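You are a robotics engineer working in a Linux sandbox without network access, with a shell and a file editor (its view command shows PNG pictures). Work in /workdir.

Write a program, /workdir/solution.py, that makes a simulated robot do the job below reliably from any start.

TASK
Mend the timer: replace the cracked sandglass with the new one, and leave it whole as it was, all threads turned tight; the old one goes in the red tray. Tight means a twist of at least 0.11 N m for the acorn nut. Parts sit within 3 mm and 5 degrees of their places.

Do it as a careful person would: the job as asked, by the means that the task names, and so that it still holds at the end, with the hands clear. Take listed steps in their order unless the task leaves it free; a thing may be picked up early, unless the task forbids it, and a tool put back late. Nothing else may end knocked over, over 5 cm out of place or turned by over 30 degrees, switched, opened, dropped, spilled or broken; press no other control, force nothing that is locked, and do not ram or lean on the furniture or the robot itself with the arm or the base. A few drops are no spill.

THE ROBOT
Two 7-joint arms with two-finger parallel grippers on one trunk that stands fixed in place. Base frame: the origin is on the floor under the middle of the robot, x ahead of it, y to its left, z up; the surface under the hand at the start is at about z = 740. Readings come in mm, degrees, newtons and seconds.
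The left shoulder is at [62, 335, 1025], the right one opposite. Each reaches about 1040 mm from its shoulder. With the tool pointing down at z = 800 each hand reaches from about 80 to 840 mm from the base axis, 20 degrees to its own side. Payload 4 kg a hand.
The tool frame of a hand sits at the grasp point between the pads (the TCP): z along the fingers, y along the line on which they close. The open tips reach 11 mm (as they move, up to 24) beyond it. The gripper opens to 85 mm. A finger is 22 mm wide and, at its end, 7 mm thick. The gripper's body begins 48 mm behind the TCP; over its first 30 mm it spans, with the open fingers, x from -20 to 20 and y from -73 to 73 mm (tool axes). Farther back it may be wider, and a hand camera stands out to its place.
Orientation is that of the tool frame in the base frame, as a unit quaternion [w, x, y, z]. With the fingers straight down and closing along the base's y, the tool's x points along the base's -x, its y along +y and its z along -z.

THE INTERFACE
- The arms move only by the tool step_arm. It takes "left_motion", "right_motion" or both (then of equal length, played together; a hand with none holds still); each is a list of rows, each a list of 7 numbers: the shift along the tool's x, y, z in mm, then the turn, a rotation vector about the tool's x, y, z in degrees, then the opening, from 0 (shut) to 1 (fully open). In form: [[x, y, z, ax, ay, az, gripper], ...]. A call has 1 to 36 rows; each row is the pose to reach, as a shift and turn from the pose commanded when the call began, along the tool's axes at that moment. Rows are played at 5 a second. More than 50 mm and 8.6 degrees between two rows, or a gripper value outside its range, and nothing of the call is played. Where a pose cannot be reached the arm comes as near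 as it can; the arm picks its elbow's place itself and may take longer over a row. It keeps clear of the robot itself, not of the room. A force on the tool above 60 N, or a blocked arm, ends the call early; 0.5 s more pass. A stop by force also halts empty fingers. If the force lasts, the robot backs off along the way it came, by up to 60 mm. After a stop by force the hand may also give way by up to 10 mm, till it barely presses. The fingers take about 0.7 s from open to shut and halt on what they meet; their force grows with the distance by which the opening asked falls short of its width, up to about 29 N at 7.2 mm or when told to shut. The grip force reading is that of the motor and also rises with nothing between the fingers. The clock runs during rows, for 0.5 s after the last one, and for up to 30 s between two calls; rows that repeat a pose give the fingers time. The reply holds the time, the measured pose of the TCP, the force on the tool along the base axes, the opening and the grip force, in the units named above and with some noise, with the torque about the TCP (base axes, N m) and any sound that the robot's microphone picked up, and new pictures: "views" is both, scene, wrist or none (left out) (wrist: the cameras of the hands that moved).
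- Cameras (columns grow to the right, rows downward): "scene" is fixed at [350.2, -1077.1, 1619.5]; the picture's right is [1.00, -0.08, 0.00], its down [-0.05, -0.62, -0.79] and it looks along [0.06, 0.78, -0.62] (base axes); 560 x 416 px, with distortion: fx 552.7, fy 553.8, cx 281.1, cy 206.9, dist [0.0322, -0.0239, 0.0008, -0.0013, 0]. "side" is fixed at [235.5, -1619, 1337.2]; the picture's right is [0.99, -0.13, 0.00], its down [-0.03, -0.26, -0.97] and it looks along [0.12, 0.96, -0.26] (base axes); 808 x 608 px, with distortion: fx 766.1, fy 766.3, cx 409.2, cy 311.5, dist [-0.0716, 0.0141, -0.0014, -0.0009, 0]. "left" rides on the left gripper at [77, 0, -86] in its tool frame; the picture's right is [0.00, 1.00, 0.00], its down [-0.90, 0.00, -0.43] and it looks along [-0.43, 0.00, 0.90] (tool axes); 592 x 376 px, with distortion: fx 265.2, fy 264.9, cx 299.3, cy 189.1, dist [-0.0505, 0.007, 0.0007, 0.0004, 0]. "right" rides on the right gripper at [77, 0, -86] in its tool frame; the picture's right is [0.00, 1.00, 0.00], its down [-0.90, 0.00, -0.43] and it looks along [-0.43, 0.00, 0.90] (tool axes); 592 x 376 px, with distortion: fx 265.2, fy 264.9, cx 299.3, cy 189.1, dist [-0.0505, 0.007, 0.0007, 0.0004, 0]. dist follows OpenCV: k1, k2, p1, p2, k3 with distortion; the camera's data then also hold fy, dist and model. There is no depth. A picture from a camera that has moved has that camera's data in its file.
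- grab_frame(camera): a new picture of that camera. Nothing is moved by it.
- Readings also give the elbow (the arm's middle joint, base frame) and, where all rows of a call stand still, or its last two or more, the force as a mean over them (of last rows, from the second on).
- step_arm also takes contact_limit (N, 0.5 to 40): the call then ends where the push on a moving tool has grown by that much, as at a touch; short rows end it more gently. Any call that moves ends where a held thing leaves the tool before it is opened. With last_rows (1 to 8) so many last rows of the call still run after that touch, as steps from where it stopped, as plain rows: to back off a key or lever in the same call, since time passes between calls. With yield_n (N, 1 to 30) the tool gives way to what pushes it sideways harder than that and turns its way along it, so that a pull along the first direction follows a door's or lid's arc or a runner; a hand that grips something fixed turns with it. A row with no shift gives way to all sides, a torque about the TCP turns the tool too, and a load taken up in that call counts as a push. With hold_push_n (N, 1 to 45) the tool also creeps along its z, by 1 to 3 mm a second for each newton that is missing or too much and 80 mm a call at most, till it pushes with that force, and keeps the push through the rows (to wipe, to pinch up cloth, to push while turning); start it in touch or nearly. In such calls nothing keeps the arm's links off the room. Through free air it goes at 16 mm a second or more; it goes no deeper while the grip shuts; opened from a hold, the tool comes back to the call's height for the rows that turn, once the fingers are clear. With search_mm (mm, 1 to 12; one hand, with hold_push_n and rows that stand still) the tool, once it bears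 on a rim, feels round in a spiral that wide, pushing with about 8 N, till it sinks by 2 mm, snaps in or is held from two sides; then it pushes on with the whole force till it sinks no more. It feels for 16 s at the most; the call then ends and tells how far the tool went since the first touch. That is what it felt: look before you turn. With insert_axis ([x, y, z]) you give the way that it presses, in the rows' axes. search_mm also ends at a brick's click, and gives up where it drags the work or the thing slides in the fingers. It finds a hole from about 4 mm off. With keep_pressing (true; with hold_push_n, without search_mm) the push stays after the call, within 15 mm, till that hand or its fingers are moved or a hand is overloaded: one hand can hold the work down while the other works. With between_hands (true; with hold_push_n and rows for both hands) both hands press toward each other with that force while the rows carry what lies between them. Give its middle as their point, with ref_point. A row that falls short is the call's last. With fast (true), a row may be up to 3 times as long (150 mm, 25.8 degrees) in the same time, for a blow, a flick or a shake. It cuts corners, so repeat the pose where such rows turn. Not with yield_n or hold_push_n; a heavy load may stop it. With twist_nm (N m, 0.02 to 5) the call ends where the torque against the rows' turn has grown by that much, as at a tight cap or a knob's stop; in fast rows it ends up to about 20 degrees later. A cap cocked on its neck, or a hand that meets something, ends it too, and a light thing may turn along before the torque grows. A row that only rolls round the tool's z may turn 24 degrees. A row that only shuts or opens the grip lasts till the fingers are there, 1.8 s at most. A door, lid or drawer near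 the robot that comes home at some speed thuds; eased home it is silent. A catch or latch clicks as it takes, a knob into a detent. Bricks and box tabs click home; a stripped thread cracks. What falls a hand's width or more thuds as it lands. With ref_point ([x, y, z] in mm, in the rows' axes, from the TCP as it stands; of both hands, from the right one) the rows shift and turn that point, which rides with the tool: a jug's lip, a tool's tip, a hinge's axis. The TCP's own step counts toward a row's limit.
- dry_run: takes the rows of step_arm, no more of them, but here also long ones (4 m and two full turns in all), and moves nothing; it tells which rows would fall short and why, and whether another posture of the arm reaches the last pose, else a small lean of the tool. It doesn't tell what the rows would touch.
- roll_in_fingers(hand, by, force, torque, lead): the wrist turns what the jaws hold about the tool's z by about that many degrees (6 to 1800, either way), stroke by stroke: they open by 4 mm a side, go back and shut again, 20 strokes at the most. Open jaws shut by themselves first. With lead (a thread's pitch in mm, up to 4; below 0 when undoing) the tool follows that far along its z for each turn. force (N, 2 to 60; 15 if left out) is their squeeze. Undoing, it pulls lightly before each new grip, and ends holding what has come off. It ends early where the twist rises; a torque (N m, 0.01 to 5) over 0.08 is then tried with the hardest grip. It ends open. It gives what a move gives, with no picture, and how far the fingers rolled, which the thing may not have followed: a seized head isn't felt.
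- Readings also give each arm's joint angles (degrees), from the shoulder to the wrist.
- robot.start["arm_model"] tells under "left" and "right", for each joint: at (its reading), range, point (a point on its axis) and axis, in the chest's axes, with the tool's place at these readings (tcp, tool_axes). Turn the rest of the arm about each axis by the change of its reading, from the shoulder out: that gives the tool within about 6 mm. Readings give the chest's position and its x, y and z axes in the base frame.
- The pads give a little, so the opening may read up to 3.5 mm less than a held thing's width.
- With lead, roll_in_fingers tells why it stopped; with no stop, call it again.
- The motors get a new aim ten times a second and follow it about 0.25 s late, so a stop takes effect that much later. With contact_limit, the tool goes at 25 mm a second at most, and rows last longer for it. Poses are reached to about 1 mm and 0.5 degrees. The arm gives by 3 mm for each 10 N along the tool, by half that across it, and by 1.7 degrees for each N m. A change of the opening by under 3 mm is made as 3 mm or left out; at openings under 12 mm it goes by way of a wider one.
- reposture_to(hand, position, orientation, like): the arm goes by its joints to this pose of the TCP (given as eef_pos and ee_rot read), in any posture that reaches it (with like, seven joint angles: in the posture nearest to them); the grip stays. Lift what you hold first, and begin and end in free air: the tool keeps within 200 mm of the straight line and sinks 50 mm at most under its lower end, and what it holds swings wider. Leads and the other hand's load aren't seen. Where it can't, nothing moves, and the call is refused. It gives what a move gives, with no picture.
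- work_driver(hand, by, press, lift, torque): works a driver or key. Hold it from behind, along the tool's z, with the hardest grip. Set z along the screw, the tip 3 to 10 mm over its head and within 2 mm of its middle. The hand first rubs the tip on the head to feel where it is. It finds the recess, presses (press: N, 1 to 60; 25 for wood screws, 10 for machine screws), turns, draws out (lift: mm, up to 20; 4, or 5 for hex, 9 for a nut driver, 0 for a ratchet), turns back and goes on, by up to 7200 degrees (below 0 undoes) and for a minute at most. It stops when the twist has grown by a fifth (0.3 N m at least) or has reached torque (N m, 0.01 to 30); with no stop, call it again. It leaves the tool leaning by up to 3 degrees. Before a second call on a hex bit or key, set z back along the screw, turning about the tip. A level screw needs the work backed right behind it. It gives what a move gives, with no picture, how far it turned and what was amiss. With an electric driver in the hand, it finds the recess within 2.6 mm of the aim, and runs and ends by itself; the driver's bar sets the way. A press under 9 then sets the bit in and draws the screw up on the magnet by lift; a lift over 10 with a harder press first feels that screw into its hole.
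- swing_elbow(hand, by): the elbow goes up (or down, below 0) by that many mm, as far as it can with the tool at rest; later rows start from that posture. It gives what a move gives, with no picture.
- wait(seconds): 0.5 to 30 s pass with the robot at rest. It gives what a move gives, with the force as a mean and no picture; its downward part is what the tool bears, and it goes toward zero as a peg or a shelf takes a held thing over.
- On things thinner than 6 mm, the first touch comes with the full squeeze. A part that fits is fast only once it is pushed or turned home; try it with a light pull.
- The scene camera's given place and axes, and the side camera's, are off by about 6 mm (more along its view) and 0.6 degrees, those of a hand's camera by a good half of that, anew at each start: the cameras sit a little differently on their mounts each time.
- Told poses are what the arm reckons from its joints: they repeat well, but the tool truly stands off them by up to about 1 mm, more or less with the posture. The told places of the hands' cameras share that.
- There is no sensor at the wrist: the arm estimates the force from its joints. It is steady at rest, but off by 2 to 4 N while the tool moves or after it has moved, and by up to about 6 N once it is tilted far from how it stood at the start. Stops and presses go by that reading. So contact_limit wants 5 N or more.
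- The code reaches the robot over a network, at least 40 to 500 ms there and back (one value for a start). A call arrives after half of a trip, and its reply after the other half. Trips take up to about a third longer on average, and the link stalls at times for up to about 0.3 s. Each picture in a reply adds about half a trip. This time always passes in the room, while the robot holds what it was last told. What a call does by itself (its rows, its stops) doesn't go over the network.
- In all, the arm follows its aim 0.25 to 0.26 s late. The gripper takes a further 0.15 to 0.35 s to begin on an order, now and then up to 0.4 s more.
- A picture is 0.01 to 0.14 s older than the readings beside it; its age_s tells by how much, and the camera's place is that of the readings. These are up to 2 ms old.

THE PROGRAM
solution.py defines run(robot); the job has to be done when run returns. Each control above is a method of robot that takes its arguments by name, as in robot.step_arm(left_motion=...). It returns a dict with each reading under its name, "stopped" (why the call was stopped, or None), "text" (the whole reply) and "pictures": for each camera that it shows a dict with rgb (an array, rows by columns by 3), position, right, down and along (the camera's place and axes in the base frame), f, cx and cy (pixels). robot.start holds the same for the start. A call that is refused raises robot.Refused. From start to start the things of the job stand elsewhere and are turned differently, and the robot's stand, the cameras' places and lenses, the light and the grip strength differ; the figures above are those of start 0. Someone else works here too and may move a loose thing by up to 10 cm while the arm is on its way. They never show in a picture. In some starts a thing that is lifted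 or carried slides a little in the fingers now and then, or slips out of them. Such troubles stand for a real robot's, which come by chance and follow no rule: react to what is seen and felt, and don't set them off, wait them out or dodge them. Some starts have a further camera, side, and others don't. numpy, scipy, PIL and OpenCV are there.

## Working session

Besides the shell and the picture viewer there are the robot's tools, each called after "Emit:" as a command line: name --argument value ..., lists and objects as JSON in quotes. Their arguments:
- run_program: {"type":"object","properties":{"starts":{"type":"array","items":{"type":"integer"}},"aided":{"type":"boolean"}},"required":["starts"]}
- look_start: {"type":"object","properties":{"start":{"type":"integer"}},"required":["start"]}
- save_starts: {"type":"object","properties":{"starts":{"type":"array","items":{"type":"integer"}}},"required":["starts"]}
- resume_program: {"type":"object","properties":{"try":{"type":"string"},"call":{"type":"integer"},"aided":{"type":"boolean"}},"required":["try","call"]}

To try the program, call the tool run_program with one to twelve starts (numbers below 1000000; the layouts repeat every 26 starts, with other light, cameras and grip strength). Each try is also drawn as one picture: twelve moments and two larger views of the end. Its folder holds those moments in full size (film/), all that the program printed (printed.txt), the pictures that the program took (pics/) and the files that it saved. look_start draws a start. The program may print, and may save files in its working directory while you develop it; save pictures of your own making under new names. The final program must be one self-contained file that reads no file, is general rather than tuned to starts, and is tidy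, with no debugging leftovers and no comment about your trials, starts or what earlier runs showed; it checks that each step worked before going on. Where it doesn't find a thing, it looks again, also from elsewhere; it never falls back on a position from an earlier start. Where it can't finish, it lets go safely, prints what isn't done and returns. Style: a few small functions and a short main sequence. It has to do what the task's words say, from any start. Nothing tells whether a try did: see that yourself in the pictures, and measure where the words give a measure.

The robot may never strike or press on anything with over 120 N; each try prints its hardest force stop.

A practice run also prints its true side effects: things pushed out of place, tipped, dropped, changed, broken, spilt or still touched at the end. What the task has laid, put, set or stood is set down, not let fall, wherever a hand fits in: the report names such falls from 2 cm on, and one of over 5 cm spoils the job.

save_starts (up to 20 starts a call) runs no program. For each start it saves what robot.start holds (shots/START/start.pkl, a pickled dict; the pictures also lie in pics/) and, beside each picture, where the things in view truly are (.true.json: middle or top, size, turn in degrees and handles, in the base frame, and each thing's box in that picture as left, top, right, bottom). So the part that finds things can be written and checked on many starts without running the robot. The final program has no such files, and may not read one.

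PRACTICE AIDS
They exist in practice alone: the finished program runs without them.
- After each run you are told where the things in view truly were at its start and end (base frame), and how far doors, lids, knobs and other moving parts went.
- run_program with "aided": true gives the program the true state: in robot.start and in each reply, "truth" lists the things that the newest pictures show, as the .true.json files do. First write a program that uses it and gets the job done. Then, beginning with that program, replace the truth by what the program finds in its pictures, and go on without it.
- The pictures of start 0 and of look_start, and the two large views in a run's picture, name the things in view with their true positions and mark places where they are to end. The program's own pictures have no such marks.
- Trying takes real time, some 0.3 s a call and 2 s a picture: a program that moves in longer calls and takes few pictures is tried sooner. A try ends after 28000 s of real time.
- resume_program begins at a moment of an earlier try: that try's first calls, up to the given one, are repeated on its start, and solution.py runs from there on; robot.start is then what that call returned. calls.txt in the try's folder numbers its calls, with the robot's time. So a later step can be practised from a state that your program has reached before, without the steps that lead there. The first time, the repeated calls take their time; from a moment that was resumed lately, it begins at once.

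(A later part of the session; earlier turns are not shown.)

```bash
cd /workdir && ls dev | head -80 && diff -q dev/main.py solution.py; diff -q dev/main.py dev/main_v7.py; sed -n 1,340p dev/main.py
```

```text
aid.py
base.py
build.sh
crop.py
e1.py
e2.py
e3.py
e4.py
e5.py
geo.py
main.py
main_v1.py
main_v2.py
main_v3.py
main_v4.py
main_v5.py
main_v7.py
mont.py
nuts.py
plans.py
pm.py
shape.py
t_a.py
t_b.py
t_blob.py
t_c.py
t_cal.py
t_find.py
t_glass.py
t_hue.py
t_lie.py
t_lie2.py
t_lie3.py
t_lie4.py
t_lie5.py
t_lie6.py
t_lie7.py
t_lie8.py
t_nut.py
t_nut2.py
t_nut3.py
t_off.py
t_park.py
t_ring.py
t_room.py
t_tim.py
t_tray.py
t_tray2.py
t_tray3.py
t_tray4.py
tail.py
vis.py
vt.py
"""Mend the sand timer with the left hand, guided by its wrist camera.

Lengths are in mm and angles in degrees. A pose is [x, y, z, roll, pitch, yaw] in the base frame.
"""
from contextlib import suppress

import cv2
import numpy as np
from scipy.spatial.transform import Rotation

TABLE = 740.0
SHOULDER = np.array([60.0, 330.0])
REACH = 635.0    # farthest from the shoulder that the timer can stand to be worked on
CLEAR = 965.0    # height at which the hand passes over the timer
SLANT = 30.0     # lean of the hand on a thing that lies or is hard to get at
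STROKE = 288.0   # one turn of the wrist on a nut
THREAD = 6.0     # how far a nut rises till it is free; the pitch is 1 mm
TORQUE = 0.16    # N m, to which the nuts are tightened
LOOKOUTS = [(400, -110, 0), (470, 110, 90), (490, 380, 90)]
GOOD, DISTINCT, SURE = 0.3, 0.55, 0.75  # matches: seen, told from other things in one picture, beyond doubt
CELL = 4
GRID = np.dstack(np.meshgrid(np.arange(200, 820, CELL), np.arange(-420, 700, CELL))).astype(float)
FELT = np.array([0.76, 1.0, 0.79])
COLOURS = {'wood': (22, 16, 0.12), 'brass': (46, 18, 0.35), 'cork': (36, 12, 0.3),  # hue, spread, saturation
           'red': (0, 12, 0.4), 'blue': (222, 25, 0.15), 'felt': (135, 45, 0.1)}


class Trouble(Exception):
    """A step did not work."""


class Missing(Trouble):
    """A thing is not in the picture."""


# Geometry

def unit(angle):
    return np.stack([np.cos(np.radians(angle)), np.sin(np.radians(angle))], -1)


def heading(vector):
    return np.degrees(np.arctan2(vector[1], vector[0]))


def bearing(point):
    """Direction from the shoulder. The wrist turns from about 25 to 335 degrees beyond it."""
    return heading(point[:2] - SHOULDER)


def wrap(angle, low=-180, period=360):
    return (angle - low) % period + low


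def distance(a, b):
    return np.linalg.norm(a[..., :2] - b[:2], axis=-1)


def within_reach(point, spare=0):
    return SHOULDER + min(distance(point, SHOULDER), REACH + spare) * unit(bearing(point))


def turn_of(pose):
    return Rotation.from_euler('xyz', pose[3:], degrees=True)


def place(pose, points):
    return turn_of(pose).apply(points) + pose[:3]


def pointing_down(yaw_and_lean):
    return Rotation.from_euler('ZY', np.multiply(yaw_and_lean, [1, -1]) + [0, 180], degrees=True)


# The things. A shape is a list of convex parts, each a material (None for clear glass) and its corner points.

def lathe(stuff, rings, at=(0, 0, 0), sides=60):
    circle = unit(np.arange(sides) * 360 / sides)
    return stuff, np.vstack([np.c_[r * circle, np.full(sides, z)] for r, z in rings]) + at


def on_post(k, z):
    return np.r_[50 * unit(90 + 120 * k), z]


class Thing:
    """A loose thing: how it looks, how it is gripped, and where it was last seen."""
    rest = TABLE               # height of its origin when it is on the table
    grasp = width = 0          # where on its axis it is gripped, and how wide it is there
    tilts = side_grasp = ()    # the angles at which it can lie, and how far along and above its axis it is then gripped
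    gloss = 0
    period = 0                 # the turn after which it looks the same, unless it is round
    cue = 0                    # where on its axis its colour shows
    play = (2, 2, 3, 2, 2, 2)  # how far it may shift in the fingers
    seat = home = None         # its point in the whole timer, and its present one while it is on the timer
    pose = None

    def shape(self):
        return self.parts

    def corners(self):
        return place(self.pose, np.vstack([points for _, points in self.shape()]))

    def axis(self):
        return turn_of(self.pose).apply([0, 0, 1])

    def lies(self):
        return self.axis()[2] < 0.7

    def settle(self, floor=0):
        """Note that it has come to rest."""
        roll, yaw = (90, heading(self.axis()) + 90) if self.lies() else (0, self.pose[5])
        self.pose = np.r_[self.pose[:2], self.rest + floor, roll, 0, yaw]

    def grasp_point(self, yaw=0, lean=0):
        """On a low thing, a leaning hand stands back so that its fingertips meet it."""
        along, above = self.side_grasp if self.lies() else (0, self.grasp)
        point = self.pose[:3] + along * self.axis() + [0, 0, above]
        return point + (self.width < 30) * lean / SLANT * np.r_[-(12 if self.lies() else 5) * unit(yaw), 2.5]

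    def cue_height(self):
        return self.rest + 5

    def slack(self, pose):
        """How far each number of its pose may be off when it is at rest."""
        return np.array([4, 4, 0, 0, 0, 5 if pose[3] or self.period else 0])

    def guesses(self, spot, floor):
        """The poses that it may have if its colour shows at a spot."""
        yaw, half = 0 if self.pose is None else self.pose[5], self.period / 2
        for turn in np.arange(-half, half + 1, 10):
            yield np.r_[spot, self.rest + floor, 0, 0, yaw + turn]
        for tilt in self.tilts:
            for turn in range(0, 360, 15):
                yield np.r_[spot - self.cue * unit(turn - 90), self.rest + floor, tilt, 0, turn]


class Nut(Thing):
    name, colour, gloss, radius = 'acorn nut', 'brass', 0.75, 10.5
    rest, grasp, width = TABLE + 10.5, 15, 20.6
    tilts, side_grasp = (90, 119), (0, 15)
    play = (0, 0, 3, 0, 0, 0)  # it is too small to show more than its sliding down
    parts = [lathe('brass', [(10.5, -10.5), (10.5, 2.5)]),
             lathe('brass', [(9.25 * c, 2.5 + 9 * s) for c, s in unit(np.arange(0, 90, 12))])]

    def __init__(self, post):
        self.seat = self.home = on_post(post, 168.5)

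    def rise(self):
        return self.home[2] - self.seat[2]


class Plate(Thing):
    name, colour, radius = 'top plate', 'wood', 64
    rest, grasp, width, period = TABLE + 4, 38, 27.5, 120
    seat = home = np.array([0, 0, 148.0])
    parts = [lathe('wood', [(62.5, 0), (64, 1.5), (64, 8.5), (62.5, 10)], sides=120),
             lathe(None, [(14, 10), (14, 33), (10, 37)]),
             *(lathe('hole', [(3.4, 10.1)], on_post(k, 0)) for k in range(3))]


class Glass(Thing):
    radius, rest, grasp, width = 24, TABLE + 25.5, 92, 51
    tilts, side_grasp = (90,), (78, 3)
    play = (2, 2, 3, 2, 2, 0)
    seat = np.array([0, 0, 44.0])

    def __init__(self, name, sand=None, home=None):
        bulb = [(20, -19), (24.5, -12), (25.75, -4), (25.6, 4), (22.4, 12), (18.2, 20), (13, 28), (3, 39)]
        self.name, self.home = name, home
        self.colour, self.cue = (sand, 0) if sand else ('cork', -22)
        self.parts = [lathe('cork', [(20, -26), (20, -19.3)]), lathe(sand, [(r - 0.75, z) for r, z in bulb]),
                      lathe(None, [(r, 78 - z) for r, z in bulb]), lathe('cork', [(20, 97.3), (20, 104)])]

    def slack(self, pose):
        """It may stand on its board."""
        return super().slack(pose) + [0, 0, 0.3 if pose[3] else 4, 0, 0, 0]


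class Tray(Thing):
    name, colour, radius, period = 'tray', 'red', 90, 180
    parts = [('red', np.array([(x, y, z) for x in range(-90, 91, 10) for y in range(-60, 61, 10) for z in (0, 30)
                               if abs(x) == 90 or abs(y) == 60], float))]


class Timer(Thing):
    """The frame, with the parts that are on it."""
    name, colour, radius = 'timer', 'wood', 64
    grasp, width, period = 186, 27.5, 120
    parts = [lathe('wood', [(65.9, 0), (65.9, 8), (63, 18)], sides=120)]

    def __init__(self, plate, nuts, glasses):
        self.plate, self.nuts, self.glasses = plate, nuts, glasses

    def shape(self):
        if self.plate.home is None:
            pieces = [(4.3, 24, 70), (4.3, 70, 110), (4.3, 110, 144), (7, 144, 149), (3, 149, 165)]
            mounted = [(None, points + glass.home) for glass in self.glasses if glass.home is not None
                       for _, points in glass.parts]
        else:
            pieces = [(3, 158, 165)]
            mounted = [(stuff, points + part.home) for part in (self.plate, *self.nuts) if part.home is not None
                       for stuff, points in part.parts if stuff != 'hole']
        posts = [lathe('brass', [(r, low), (r, high)], on_post(k, 0)) for r, low, high in pieces for k in range(3)]
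        return self.parts + posts + mounted

    def cue_height(self):
        return TABLE + (14 if self.plate.home is None else 156)

    def slack(self, pose):
        return np.array([4, 4, 0.4 if self.plate.home is None else 1, 0, 0, 5])

    def pose_at(self, point):
        return np.r_[place(self.pose, point), self.pose[3:]]


# Seeing

class View:
    """A picture of the wrist camera, with the pixels that the gripper hides."""
    mount = doubt = np.zeros(6)  # how the camera truly sits, against what the robot tells, and how unsure that is
    gain = np.ones(3)

    def __init__(self, picture, tcp, turn, opening):
        self.picture = picture
        self.rgb = (picture['rgb'] * View.gain).astype(np.float32)
        self.hidden = np.zeros(self.rgb.shape[:2], np.uint8)
        tip, y = 24 - 13 * (opening / 85) ** 2.5, opening / 2
        for link in ([(11, y, y + 8, tip), (11, y, y + 8, tip - 38)],
                     [(7, y, y + 13, tip - 17), (14, y, y + 16, tip - 42)],
                     [(14, y - 2, y + 16, tip - 42), (18, y / 2, 55, tip - 75)]):
            corners = np.array([(s * x, w, z) for x, *ys, z in link for w in ys for s in (1, -1)])
            for side in (1, -1):
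                self.hide(tcp + turn.apply(corners * [1, side, 1]))

    def hide(self, points):
        cv2.fillConvexPoly(self.hidden, cv2.convexHull(self.project(points).astype(np.int32)), 1)

    def shows(self, colour):
        hue, spread, saturation = COLOURS[colour]
        hsv = cv2.cvtColor(self.rgb, cv2.COLOR_RGB2HSV)
        return np.float32((abs(wrap(hsv[..., 0] - hue)) < spread) & (hsv[..., 1] > saturation))

    def project(self, points, mount=None):
        pic, mount = self.picture, View.mount if mount is None else mount
        told = (points - pic['position']) @ np.array([pic['right'], pic['down'], pic['along']]).T
        true = (told - mount[:3]) @ Rotation.from_rotvec(mount[3:], degrees=True).as_matrix()
        x, y = np.clip(np.moveaxis(true[..., :2] / np.maximum(true[..., 2:], 1), -1, 0), -2, 2)
        k1, k2, p1, p2, k3 = pic['dist']
        r2 = np.minimum(x * x + y * y, 2.5)
        scale = 1 + k1 * r2 + k2 * r2 ** 2 + k3 * r2 ** 3
        return np.stack([pic['f'] * (x * scale + 2 * p1 * x * y + p2 * (r2 + 2 * x * x)) + pic['cx'],
                         pic['fy'] * (y * scale + 2 * p2 * x * y + p1 * (r2 + 2 * y * y)) + pic['cy']], -1)


def white_balance(rgb):
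    pixels = rgb.reshape(-1, 3) + 1.0
    green = (2 * pixels[:, 1] - pixels[:, 0] - pixels[:, 2]) / (pixels.sum(1) + 60)
    felt = np.median(pixels[green > np.quantile(green, 0.8)], axis=0)
    return FELT * felt[1] / felt


def sample(image, uv, outside=0, how=cv2.INTER_LINEAR):
    return cv2.remap(image, uv.astype(np.float32), None, how, borderValue=outside)


def outline(view, parts, pose, mount):
    """Points on the visible outline of a shape, with their pixels, outward normals and materials."""
    parts = sorted(parts, key=lambda part: place(pose, part[1])[:, 2].max() + 9 * (part[0] == 'hole'))
    label, rows = np.zeros_like(view.hidden), []
    for number, (_, points) in enumerate(parts, 1):
        uv = view.project(place(pose, points), mount).astype(np.float32)
        hull = cv2.convexHull(uv, returnPoints=False)[:, 0]
        cv2.fillConvexPoly(label, (uv[hull] * 16).astype(np.int32), number, shift=4)
        loop = np.c_[points, uv][np.r_[hull, hull[0]]]
        way = np.r_[0, np.cumsum(np.hypot(*np.diff(loop[:, 3:], axis=0).T))]
        stops = np.linspace(0, way[-1], int(np.clip(way[-1] / 2, 12, 150)), endpoint=False)
        loop = np.stack([np.interp(stops, way, column) for column in loop.T], 1)
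        along = np.roll(loop[:, 3:], -1, 0) - np.roll(loop[:, 3:], 1, 0)
        rows.append(np.c_[loop, unit(heading(along.T) - 90), np.full(len(loop), number)])
    label[view.hidden > 0] = 255
    points, uv, normal, number = np.split(np.vstack(rows), [3, 5, 7], axis=1)
    across = sample(label, uv[:, None] + normal[:, None] * [[-2], [0], [2], [3.5]], 255, cv2.INTER_NEAREST)
    stuffs = np.array([''] + [stuff or '' for stuff, _ in parts] + [''] * 255)
    stuff = stuffs[number[:, 0].astype(int)]
    keep = (across.max(1) <= number[:, 0]) & (stuffs[across[:, 2]] != stuff) & (stuff != '')
    return points[keep], uv[keep], normal[keep], stuff[keep]


def nearest_edges(view, uv, normal, stuff, span, gloss):
    """The pixel and strength of the best colour edge across each outline point. Only a hole has felt inside."""
    steps = np.arange(-span - 1, span + 1.1, 0.5)
    line = uv[:, None] + steps[:, None] * normal[:, None]
    rgb = sum(sample(view.rgb, line + k * normal[:, None, ::-1] * [1, -1]) for k in (-1, 0, 1)) / 3
    light = gloss * rgb.mean(2, keepdims=True) + (1 - gloss) * rgb.mean((1, 2), keepdims=True)
    colour = rgb @ [[-1, 0, 0.12], [1, 1, 0.12], [0, -1, 0.12]] / (light + 20)
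    green = colour[..., :2].min(2)
    backward = (green[:, :-4] > np.maximum(green[:, 4:], 0.05)) & (stuff != 'hole')[:, None]
    change, steps = np.linalg.norm(colour[:, 4:] - colour[:, :-4], axis=2) * ~backward, steps[2:-2]
    best = np.clip((change * np.exp(-0.5 * (steps / span) ** 2)).argmax(1), 2, len(steps) - 3)
    before, peak, after = (change[np.arange(len(uv)), best + k] for k in (-2, 0, 2))
    sharp = (peak > before) & (peak > after)
    offset = steps[best] + np.where(sharp, 0.5 * (after - before) / (2 * peak - before - after + 1e-9), 0)
    return uv + offset[:, None] * normal, np.minimum(sharp * peak / 0.15, 1)


def fit(views, parts, pose, slack, spans=(10, 6, 3, 3), calibrate=False, strict=True, fewest=5, gloss=0):
    """Move a shape's outline onto the edges in the views. Gives the pose and how well it matches, 0 to 1.

    A strict match is that of the worst material, of those with at least the fewest points in view.
    The higher the gloss, from 0 to 1, the less a highlight counts as an edge.
    """
    first, scale, x = np.r_[pose, View.mount], np.r_[slack, View.doubt], np.zeros(12)
    for span in spans:
        lines = [(view, *outline(view, parts, *np.split(first + scale * x, 2))) for view in views]
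        lines = [(view, points, normal, stuff, *nearest_edges(view, uv, normal, stuff, span, gloss))
                 for view, points, uv, normal, stuff in lines if len(uv)]
        if sum(len(line[1]) for line in lines) < 15:
            return pose, 0.0
        stuff, strength = (np.concatenate([line[k] for line in lines]) for k in (3, 5))

        def misses(x):
            trial, mount = np.split(first + scale * x, 2)
            return np.concatenate([((view.project(place(trial, points), mount) - edge) * normal).sum(1)
                                   for view, points, normal, _, edge, _ in lines])

        miss = misses(x)
        slope = np.stack([100 * (misses(x + e / 100) - miss) if e @ scale else 0 * miss for e in np.eye(12)], 1)
        for _ in range(4):
            weighted = slope.T * strength / (1 + (5 * miss / span) ** 2)
            x = x - np.linalg.solve(weighted @ slope + 2 * np.eye(12), weighted @ miss + 2 * x)
            miss = misses(x)
    pose, mount = np.split(first + scale * x, 2)
    if calibrate:
        View.mount = mount
    hit = strength * (abs(miss) < 1.2)
    groups = [hit[stuff == s] for s, _ in parts if s] if strict else [hit]
    return pose, min(group.sum() / (len(group) + 2) for group in groups if len(group) >= fewest)
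```

```bash
cd /workdir && sed -n 340,680p dev/main.py
```

```text
def locate(views, thing, pose, slack, **how):
    """Fit a thing. A nut's few edges tell little, so it also has to show its colour inside them and not outside."""
    pose, match = fit(views, thing.shape(), pose, slack, gloss=thing.gloss, **how)
    if isinstance(thing, Nut) and match:
        outlines = [(view, *outline(view, thing.shape(), pose, View.mount)) for view in views]
        inside, outside = np.vstack([sample(view.shows(thing.colour), uv[:, None] + normal[:, None] * [[-2.5], [2.5]])
                                     for view, _, uv, normal, _ in outlines if len(uv)]).T
        match *= np.mean(inside * (1 - outside))
    return pose, match


def colour_map(views, colour, z):
    """For each cell of the grid at that height, the share of the views that show it in that colour."""
    votes, seen = 0, 0
    for view in views:
        free = np.float32(view.hidden == 0)
        uv = view.project(np.dstack([GRID, np.full(GRID.shape[:2], z)]))
        votes, seen = votes + sample(free * view.shows(colour), uv), seen + sample(free, uv)
    return votes / np.maximum(seen, 1)


def depth_in(area):
    return CELL * cv2.distanceTransform(np.uint8(area), cv2.DIST_L2, 5)


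def from_table_edge(felt):
    table, cells = np.zeros_like(felt), cv2.findNonZero(cv2.medianBlur(np.uint8(felt > 0.4), 5))
    if cells is not None:
        cv2.fillConvexPoly(table, cv2.convexHull(cells), 1)
    return depth_in(table)


def patches(views, thing, floor, area):
    """Places in an area, or else on the table, that show the thing's colour and no felt under it; the best first."""
    share, felt = colour_map(views, thing.colour, thing.cue_height() + floor), colour_map(views, 'felt', TABLE + floor)
    if area is None:
        area = (from_table_edge(felt) > 8) & (distance(GRID, SHOULDER) < 860) & (GRID[..., 0] < 760)
    size = thing.radius / CELL
    score = cv2.GaussianBlur(share, (0, 0), 0.6 * size) - cv2.GaussianBlur(share, (0, 0), 1.2 * size)
    score *= (1 - cv2.GaussianBlur(felt, (0, 0), 0.5 * size)) * area
    for _ in range(6):
        if score.max() > 0.03:
            spot = GRID.reshape(-1, 2)[score.argmax()]
            score[distance(GRID, spot) < thing.radius] = 0
            yield spot


def find(views, thing, least=GOOD, floor=0, area=None):
    """Try the thing's shape on the patches of its colour. Notes the best pose, and tells whether there is one."""
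    found = False
    for spot in patches(views, thing, floor, area):
        fits = [fit(views, thing.shape(), guess, 2 * thing.slack(guess), (12, 8, 4), gloss=thing.gloss)
                for guess in thing.guesses(spot, floor)]
        pose = max(fits, key=lambda result: result[1])[0]
        pose, match = locate(views, thing, pose, thing.slack(pose), fewest=0)
        if match > least:
            thing.pose, least, found = pose, match, True
        if match > SURE:
            break
    return found


# Moving

class Hand:
    """The left hand and its load. Its yaw is the way its camera faces; a lean below 0 lifts the camera."""

    def __init__(self, robot):
        self.robot, self.asked, self.load, self.lost = robot, 85.0, None, None
        self.read(robot.start)

    def read(self, reply):
        self.pos, self.width = np.array(reply['left_eef_pos'], float), float(reply['left_opening'])
        self.turn = Rotation.from_quat(np.roll(reply['left_ee_rot'], -1))
        _, y, z = self.turn.as_matrix().T
        self.yaw = wrap(heading(y) - 90, bearing(self.pos) - reply['left_joint angles'][6])
        self.lean = heading([-z[2], z[:2] @ unit(self.yaw)])
        if self.load:
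            angles = (self.turn * self.load_turn).as_euler('xyz', degrees=True)
            self.load.pose = np.r_[self.pos + self.turn.apply(self.load_offset), angles]
        return reply['stopped']

    def play(self, rows, **limits):
        rows = [[*map(float, row), self.asked / 85] for row in rows]
        stopped = self.read(self.robot.step_arm(left_motion=rows, **limits))
        if self.load and (self.width < self.load.width / 2 or 'left the tool' in (stopped or '')):
            self.lost, self.load = self.load, None
            raise Trouble(f'the {self.lost.name} slipped out of the fingers')
        if stopped and not limits:
            raise Trouble(stopped)
        return stopped

    def go(self, xy=None, z=None, yaw=None, lean=None, step=35, **limits):
        """Move in a straight line. Tells whether a touch ended the move."""
        askew = (pointing_down([self.yaw, self.lean]).inv() * self.turn).as_rotvec(degrees=True)
        start = np.r_[self.pos, self.yaw, self.lean, askew]
        end = np.r_[start[:2] if xy is None else xy[:2],
                    [old if new is None else new for old, new in zip(start[2:], (z, yaw, lean))], 0, 0, 0]
        length, turn, twist = map(np.linalg.norm, np.split(end - start, [3, 5]))
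        way = [*np.linspace(start, end, int(max(length / step, (turn + twist) / 7.5)) + 2)[1:], end]
        for leg in np.array_split(way, int(np.ceil(len(way) / 36))):
            back = self.turn.inv()
            turns = back * pointing_down(leg[:, 3:5]) * Rotation.from_rotvec(leg[:, 5:], degrees=True)
            if self.play(np.c_[back.apply(leg[:, :3] - self.pos), turns.as_rotvec(degrees=True)], **limits):
                return True
        return False

    def rise(self):
        """Go up till the hand and its load clear the timer."""
        level = max(CLEAR, self.pos[2] + 918 - self.load.corners()[:, 2].min()) if self.load else CLEAR
        if self.pos[2] < level - 3:
            self.go(z=level, step=20)
        return level

    def travel(self, xy, yaw, lean=None):
        level = self.rise()
        self.go(xy, level, yaw, lean, step=20 if self.load else 35)

    def straighten(self):
        """Go up, and bring the arm back to its plain posture by way of a place near the shoulder."""
        self.rise()
        self.go(SHOULDER + 315 * unit(-30), 1100, 150, 0)
        with suppress(self.robot.Refused):
            self.read(self.robot.reposture_to(
                hand='left', position=[*map(float, SHOULDER + 465 * unit(-30)), 1100], like=[30, 25, 0, 70, 0, 85, 0],
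                orientation=np.roll(pointing_down([150, 0]).as_quat(), 1).tolist()))

    def bring(self, goal, above=0, **how):
        """Bring the load, upright or level as it is, to a pose or some way above it."""
        axis = self.load.axis()
        tilt = [axis[2], axis[:2] @ unit(self.yaw)]
        lean = max(self.lean + (wrap(heading(tilt), -45, 90) if np.hypot(*tilt) > 0.5 else 0), -65)
        yaw = self.yaw + (wrap(goal[5] - self.load.pose[5], -60, 120) if self.load.period and len(goal) > 3 else 0)
        tcp = goal[:3] + [0, 0, above] - pointing_down([yaw, lean]).apply(self.load_offset)
        return self.go(tcp, tcp[2], yaw, lean, **how)

    def jaws(self, opening):
        self.asked = min(opening, 85)
        self.play([[0] * 6])

    def roll(self, angle, lead=0):
        """Turn about the fingers' axis, clockwise from above, sinking by lead for each turn."""
        angles = np.linspace(0, angle, int(np.ceil(abs(angle) / 24)) + 1)
        self.play([[0, 0, lead * a / 360, 0, 0, a] for a in angles])

    def grip(self, width):
        self.jaws(0)
        if abs(self.width - width) > 3.5:
            raise Trouble('the fingers did not close on the part')

    def hold(self, thing):
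        """Note how the thing sits in the fingers."""
        back = self.turn.inv()
        self.load, thing.home = thing, None
        self.load_offset, self.load_turn = back.apply(thing.pose[:3] - self.pos), back * turn_of(thing.pose)

    def draw_out(self, by):
        """Lift the load off the timer. One that is caught is left there."""
        low = self.pos[2]
        if self.go(z=low + by, step=2, contact_limit=6):
            self.go(z=low)
            self.lost, self.load = self.load, None
            raise Trouble(f'the {self.lost.name} does not come off')

    def release(self):
        self.load = None
        self.jaws(self.width + 18)
        self.rise()

    def look(self, play=None):
        """Take a picture, check in it how the load sits, and mask the load."""
        view = View(self.robot.grab_frame(camera='left')['pictures']['left'], self.pos, self.turn, self.width)
        if self.load:
            play = self.load.play if play is None else play
            pose, match = fit([view], self.load.shape(), self.load.pose, play, strict=False)
            if match > GOOD:
                self.load.pose = pose
                self.hold(self.load)
            for _, points in self.load.shape():
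                view.hide(place(self.load.pose, points))
        return view


def park_right_hand(robot):
    turn = Rotation.from_quat(np.roll(robot.start['right_ee_rot'], -1))
    shift = turn.inv().apply(np.array([330, -480, 1130]) - robot.start['right_eef_pos'])
    count = int(np.linalg.norm(shift) / 35) + 1
    robot.step_arm(right_motion=[[*map(float, shift * (k + 1) / count), 0, 0, 0, 1] for k in range(count)])


# Handling things

def facing(offset, period=120):
    """A choice of the hand's yaw: at an offset to a thing's own, and near the middle of the wrist's range."""
    return lambda thing: wrap(thing.pose[5] + offset, bearing(thing.pose) + 180 - period / 2, period)


def wrist_at(angle):
    return lambda thing: bearing(thing.pose) + angle


def toward(other):
    """The camera faces another thing as far as the wrist allows, so that this is not in its way."""
    def yaw(thing):
        way = bearing(thing.pose)
        return way + np.clip(wrap(heading(other.pose - thing.pose) - way, 0), 60, 300)
    return yaw


class Bench:
    """The things on the table, and the ways to find, take and place them."""

    def __init__(self, robot):
        self.hand, self.views, self.surveys = Hand(robot), [], 0
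        self.plate, self.tray, self.nuts = Plate(), Tray(), [Nut(post) for post in range(3)]
        self.old, self.new = Glass('old sandglass', home=Glass.seat), Glass('new sandglass', sand='blue')
        self.timer = Timer(self.plate, self.nuts, [self.old, self.new])
        self.origin = np.zeros(6)  # the pose in which the timer is to be left

    def others(self, thing):
        """What else is known to stand on the table."""
        things = [self.timer, self.tray, self.plate, self.old, self.new, *self.nuts]
        return [t for t in things if t not in (thing, self.hand.load) and t.home is None and t.pose is not None]

    def survey(self):
        """Look the table over, each time from somewhat different places."""
        self.hand.rise()
        aside = 50 * unit(135 * self.surveys) * bool(self.surveys)
        self.views, self.surveys = [], self.surveys + 1
        for x, y, yaw in LOOKOUTS:
            self.hand.go(np.array([x, y]) + aside, 1130, yaw, 0)
            self.views.append(self.hand.look())

    def search(self, thing, views, least=GOOD):
        """Look for a thing in pictures, but not where they show other things."""
        for other in self.others(thing):
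            for view in views if other is not self.tray else ():
                view.hide(other.corners())
        before, found = thing.pose, find(views, thing, least)
        if thing is self.timer and before is not None and distance(thing.pose, before) > 30:
            self.origin = self.origin + thing.pose - before  # someone wants it there
        return found

    def seek(self, thing):
        self.survey()
        if not self.search(thing, self.views):
            self.hand.lost = thing if thing in self.nuts else None
            raise Trouble(f'the {thing.name} is nowhere to be seen')

    def spot(self, thing, firm=False):
        """Find a thing in a new picture, where it was or else anywhere."""
        if thing.home is not None:
            view = self.spot(self.timer)
            thing.pose = self.timer.pose_at(thing.home)
            return view
        view, before, from_afar = self.hand.look(), thing.pose, self.hand.pos[2] > CLEAR - 10
        pose, match = locate([view], thing, before, thing.slack(before) * (0.03 if firm else 1), strict=from_afar)
        if match > GOOD:
            thing.pose = pose
        if match < DISTINCT and not firm:
            if not self.search(thing, [view], max(match + 0.1, DISTINCT)) and match <= GOOD:
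                raise Missing(f'the {thing.name} is not where it was')
        return view

    def gauge(self, part, view):
        """Measure how high a part sits on the timer. Tells whether it is there at all."""
        guess = self.timer.pose_at(part.home)
        pose, match = fit([view], part.shape(), guess, [0, 0, 3, 0, 0, 0])
        if match < GOOD or abs(pose[2] - guess[2]) > 9:
            return False
        if abs(pose[2] - guess[2]) > 1.3:
            part.home = part.home + (pose - guess)[:3]
        part.pose = self.timer.pose_at(part.home)
        return True

    def trace(self, thing):
        """See whether a thing that got lost has landed on the timer. If not, it is to be looked for on the table."""
        hand, timer = self.hand, self.timer
        thing.settle()
        if thing is timer or distance(thing.pose, timer.pose) > 120:
            return
        hand.go(timer.pose, 1040, wrist_at(180 + 50 * (self.surveys % 3 - 1))(timer), 0)
        view = hand.look()
        for height in 0, 6, 17:
            thing.home = thing.seat + [0, 0, height]
            if self.gauge(thing, view):
                return
        thing.home = None
        if thing in self.nuts:
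            for nut in self.nuts:
                if nut.home is not None:
                    nut.pose = timer.pose_at(nut.home)
                    view.hide(nut.corners())
            find([view], thing, floor=158, area=distance(GRID, timer.pose) < timer.radius)

    def visit(self, thing, yaw, lean=None, aside=0):
        """Go over or beside a thing, till it is seen where it was expected. yaw is a function of the thing."""
        for _ in range(4):
            if thing.home is not None:
                thing.pose = self.timer.pose_at(thing.home)
            expected, side = thing.grasp_point(), unit(yaw(thing) + 90)
            stand = expected[:2] + aside * side * (-1 if side @ unit(bearing(expected)) > 0 else 1)
            stand = stand if lean else within_reach(stand, spare=50)
            self.hand.travel(stand, yaw(thing), lean)
            try:
                self.spot(thing)
            except Missing:
                self.seek(thing if thing.home is None else self.timer)
            if distance(thing.grasp_point(), expected) < 12 and distance(self.hand.pos, stand) < 30:
                return
        raise Trouble(f'the hand does not get to the {thing.name}')

    def room(self, thing, yaw, lean):
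        """How far the hand, taken as a few balls, keeps from other things and from the ends of the arm's range."""
        half, point, turn = thing.width / 2, thing.grasp_point(yaw, lean), pointing_down([yaw, lean])
        wrist = distance(point + turn.apply([0, 0, -290]), SHOULDER)
        gaps = [wrist - 150, REACH + 45 - wrist, (140 - abs(yaw - bearing(thing.pose) - 180)) / 4]
        for *ball, size in [(0, half + 10, 10, 13), (0, -half - 10, 10, 13), (0, half + 25, -50, 25),
                            (0, -half - 25, -50, 25), (77, 0, -86, 30), (0, 0, -110, 45), (0, 0, -190, 50)]:
            centre = point + turn.apply(ball)
            points = np.vstack([t.corners() for t in self.others(thing) + [thing] * (ball[2] < -50)])
            gaps.append(distance(points[points[:, 2] > centre[2] - size], centre).min(initial=999) - size)
        return min(gaps)

    def take(self, thing, yaw, lean):
        """Come down on a thing that has just been seen, grip it and lift it. Tells how much too high the grip is."""
        hand, before, point = self.hand, thing.pose, thing.grasp_point(yaw(thing), lean)
        hand.asked = thing.width + 20
        hand.travel(point, yaw(thing), lean)
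        if hand.pos[2] > point[2] + 70:
            if hand.go(z=point[2] + (75 if thing.lies() and not lean else 50), contact_limit=10):
                raise Trouble(f'something is in the way to the {thing.name}')
            self.spot(thing)
        point = thing.grasp_point(hand.yaw, lean)
        if distance(point, hand.pos) > 15 or abs(wrap(thing.pose - before))[3:].max() > 20:
            raise Trouble(f'the {thing.name} has moved')
        hand.go(point, yaw=wrap(yaw(thing), hand.yaw - 30, 60))
        hand.go(point, point[2], step=5, contact_limit=10)
        too_high = hand.pos[2] - point[2]
        hand.grip(thing.width)
```

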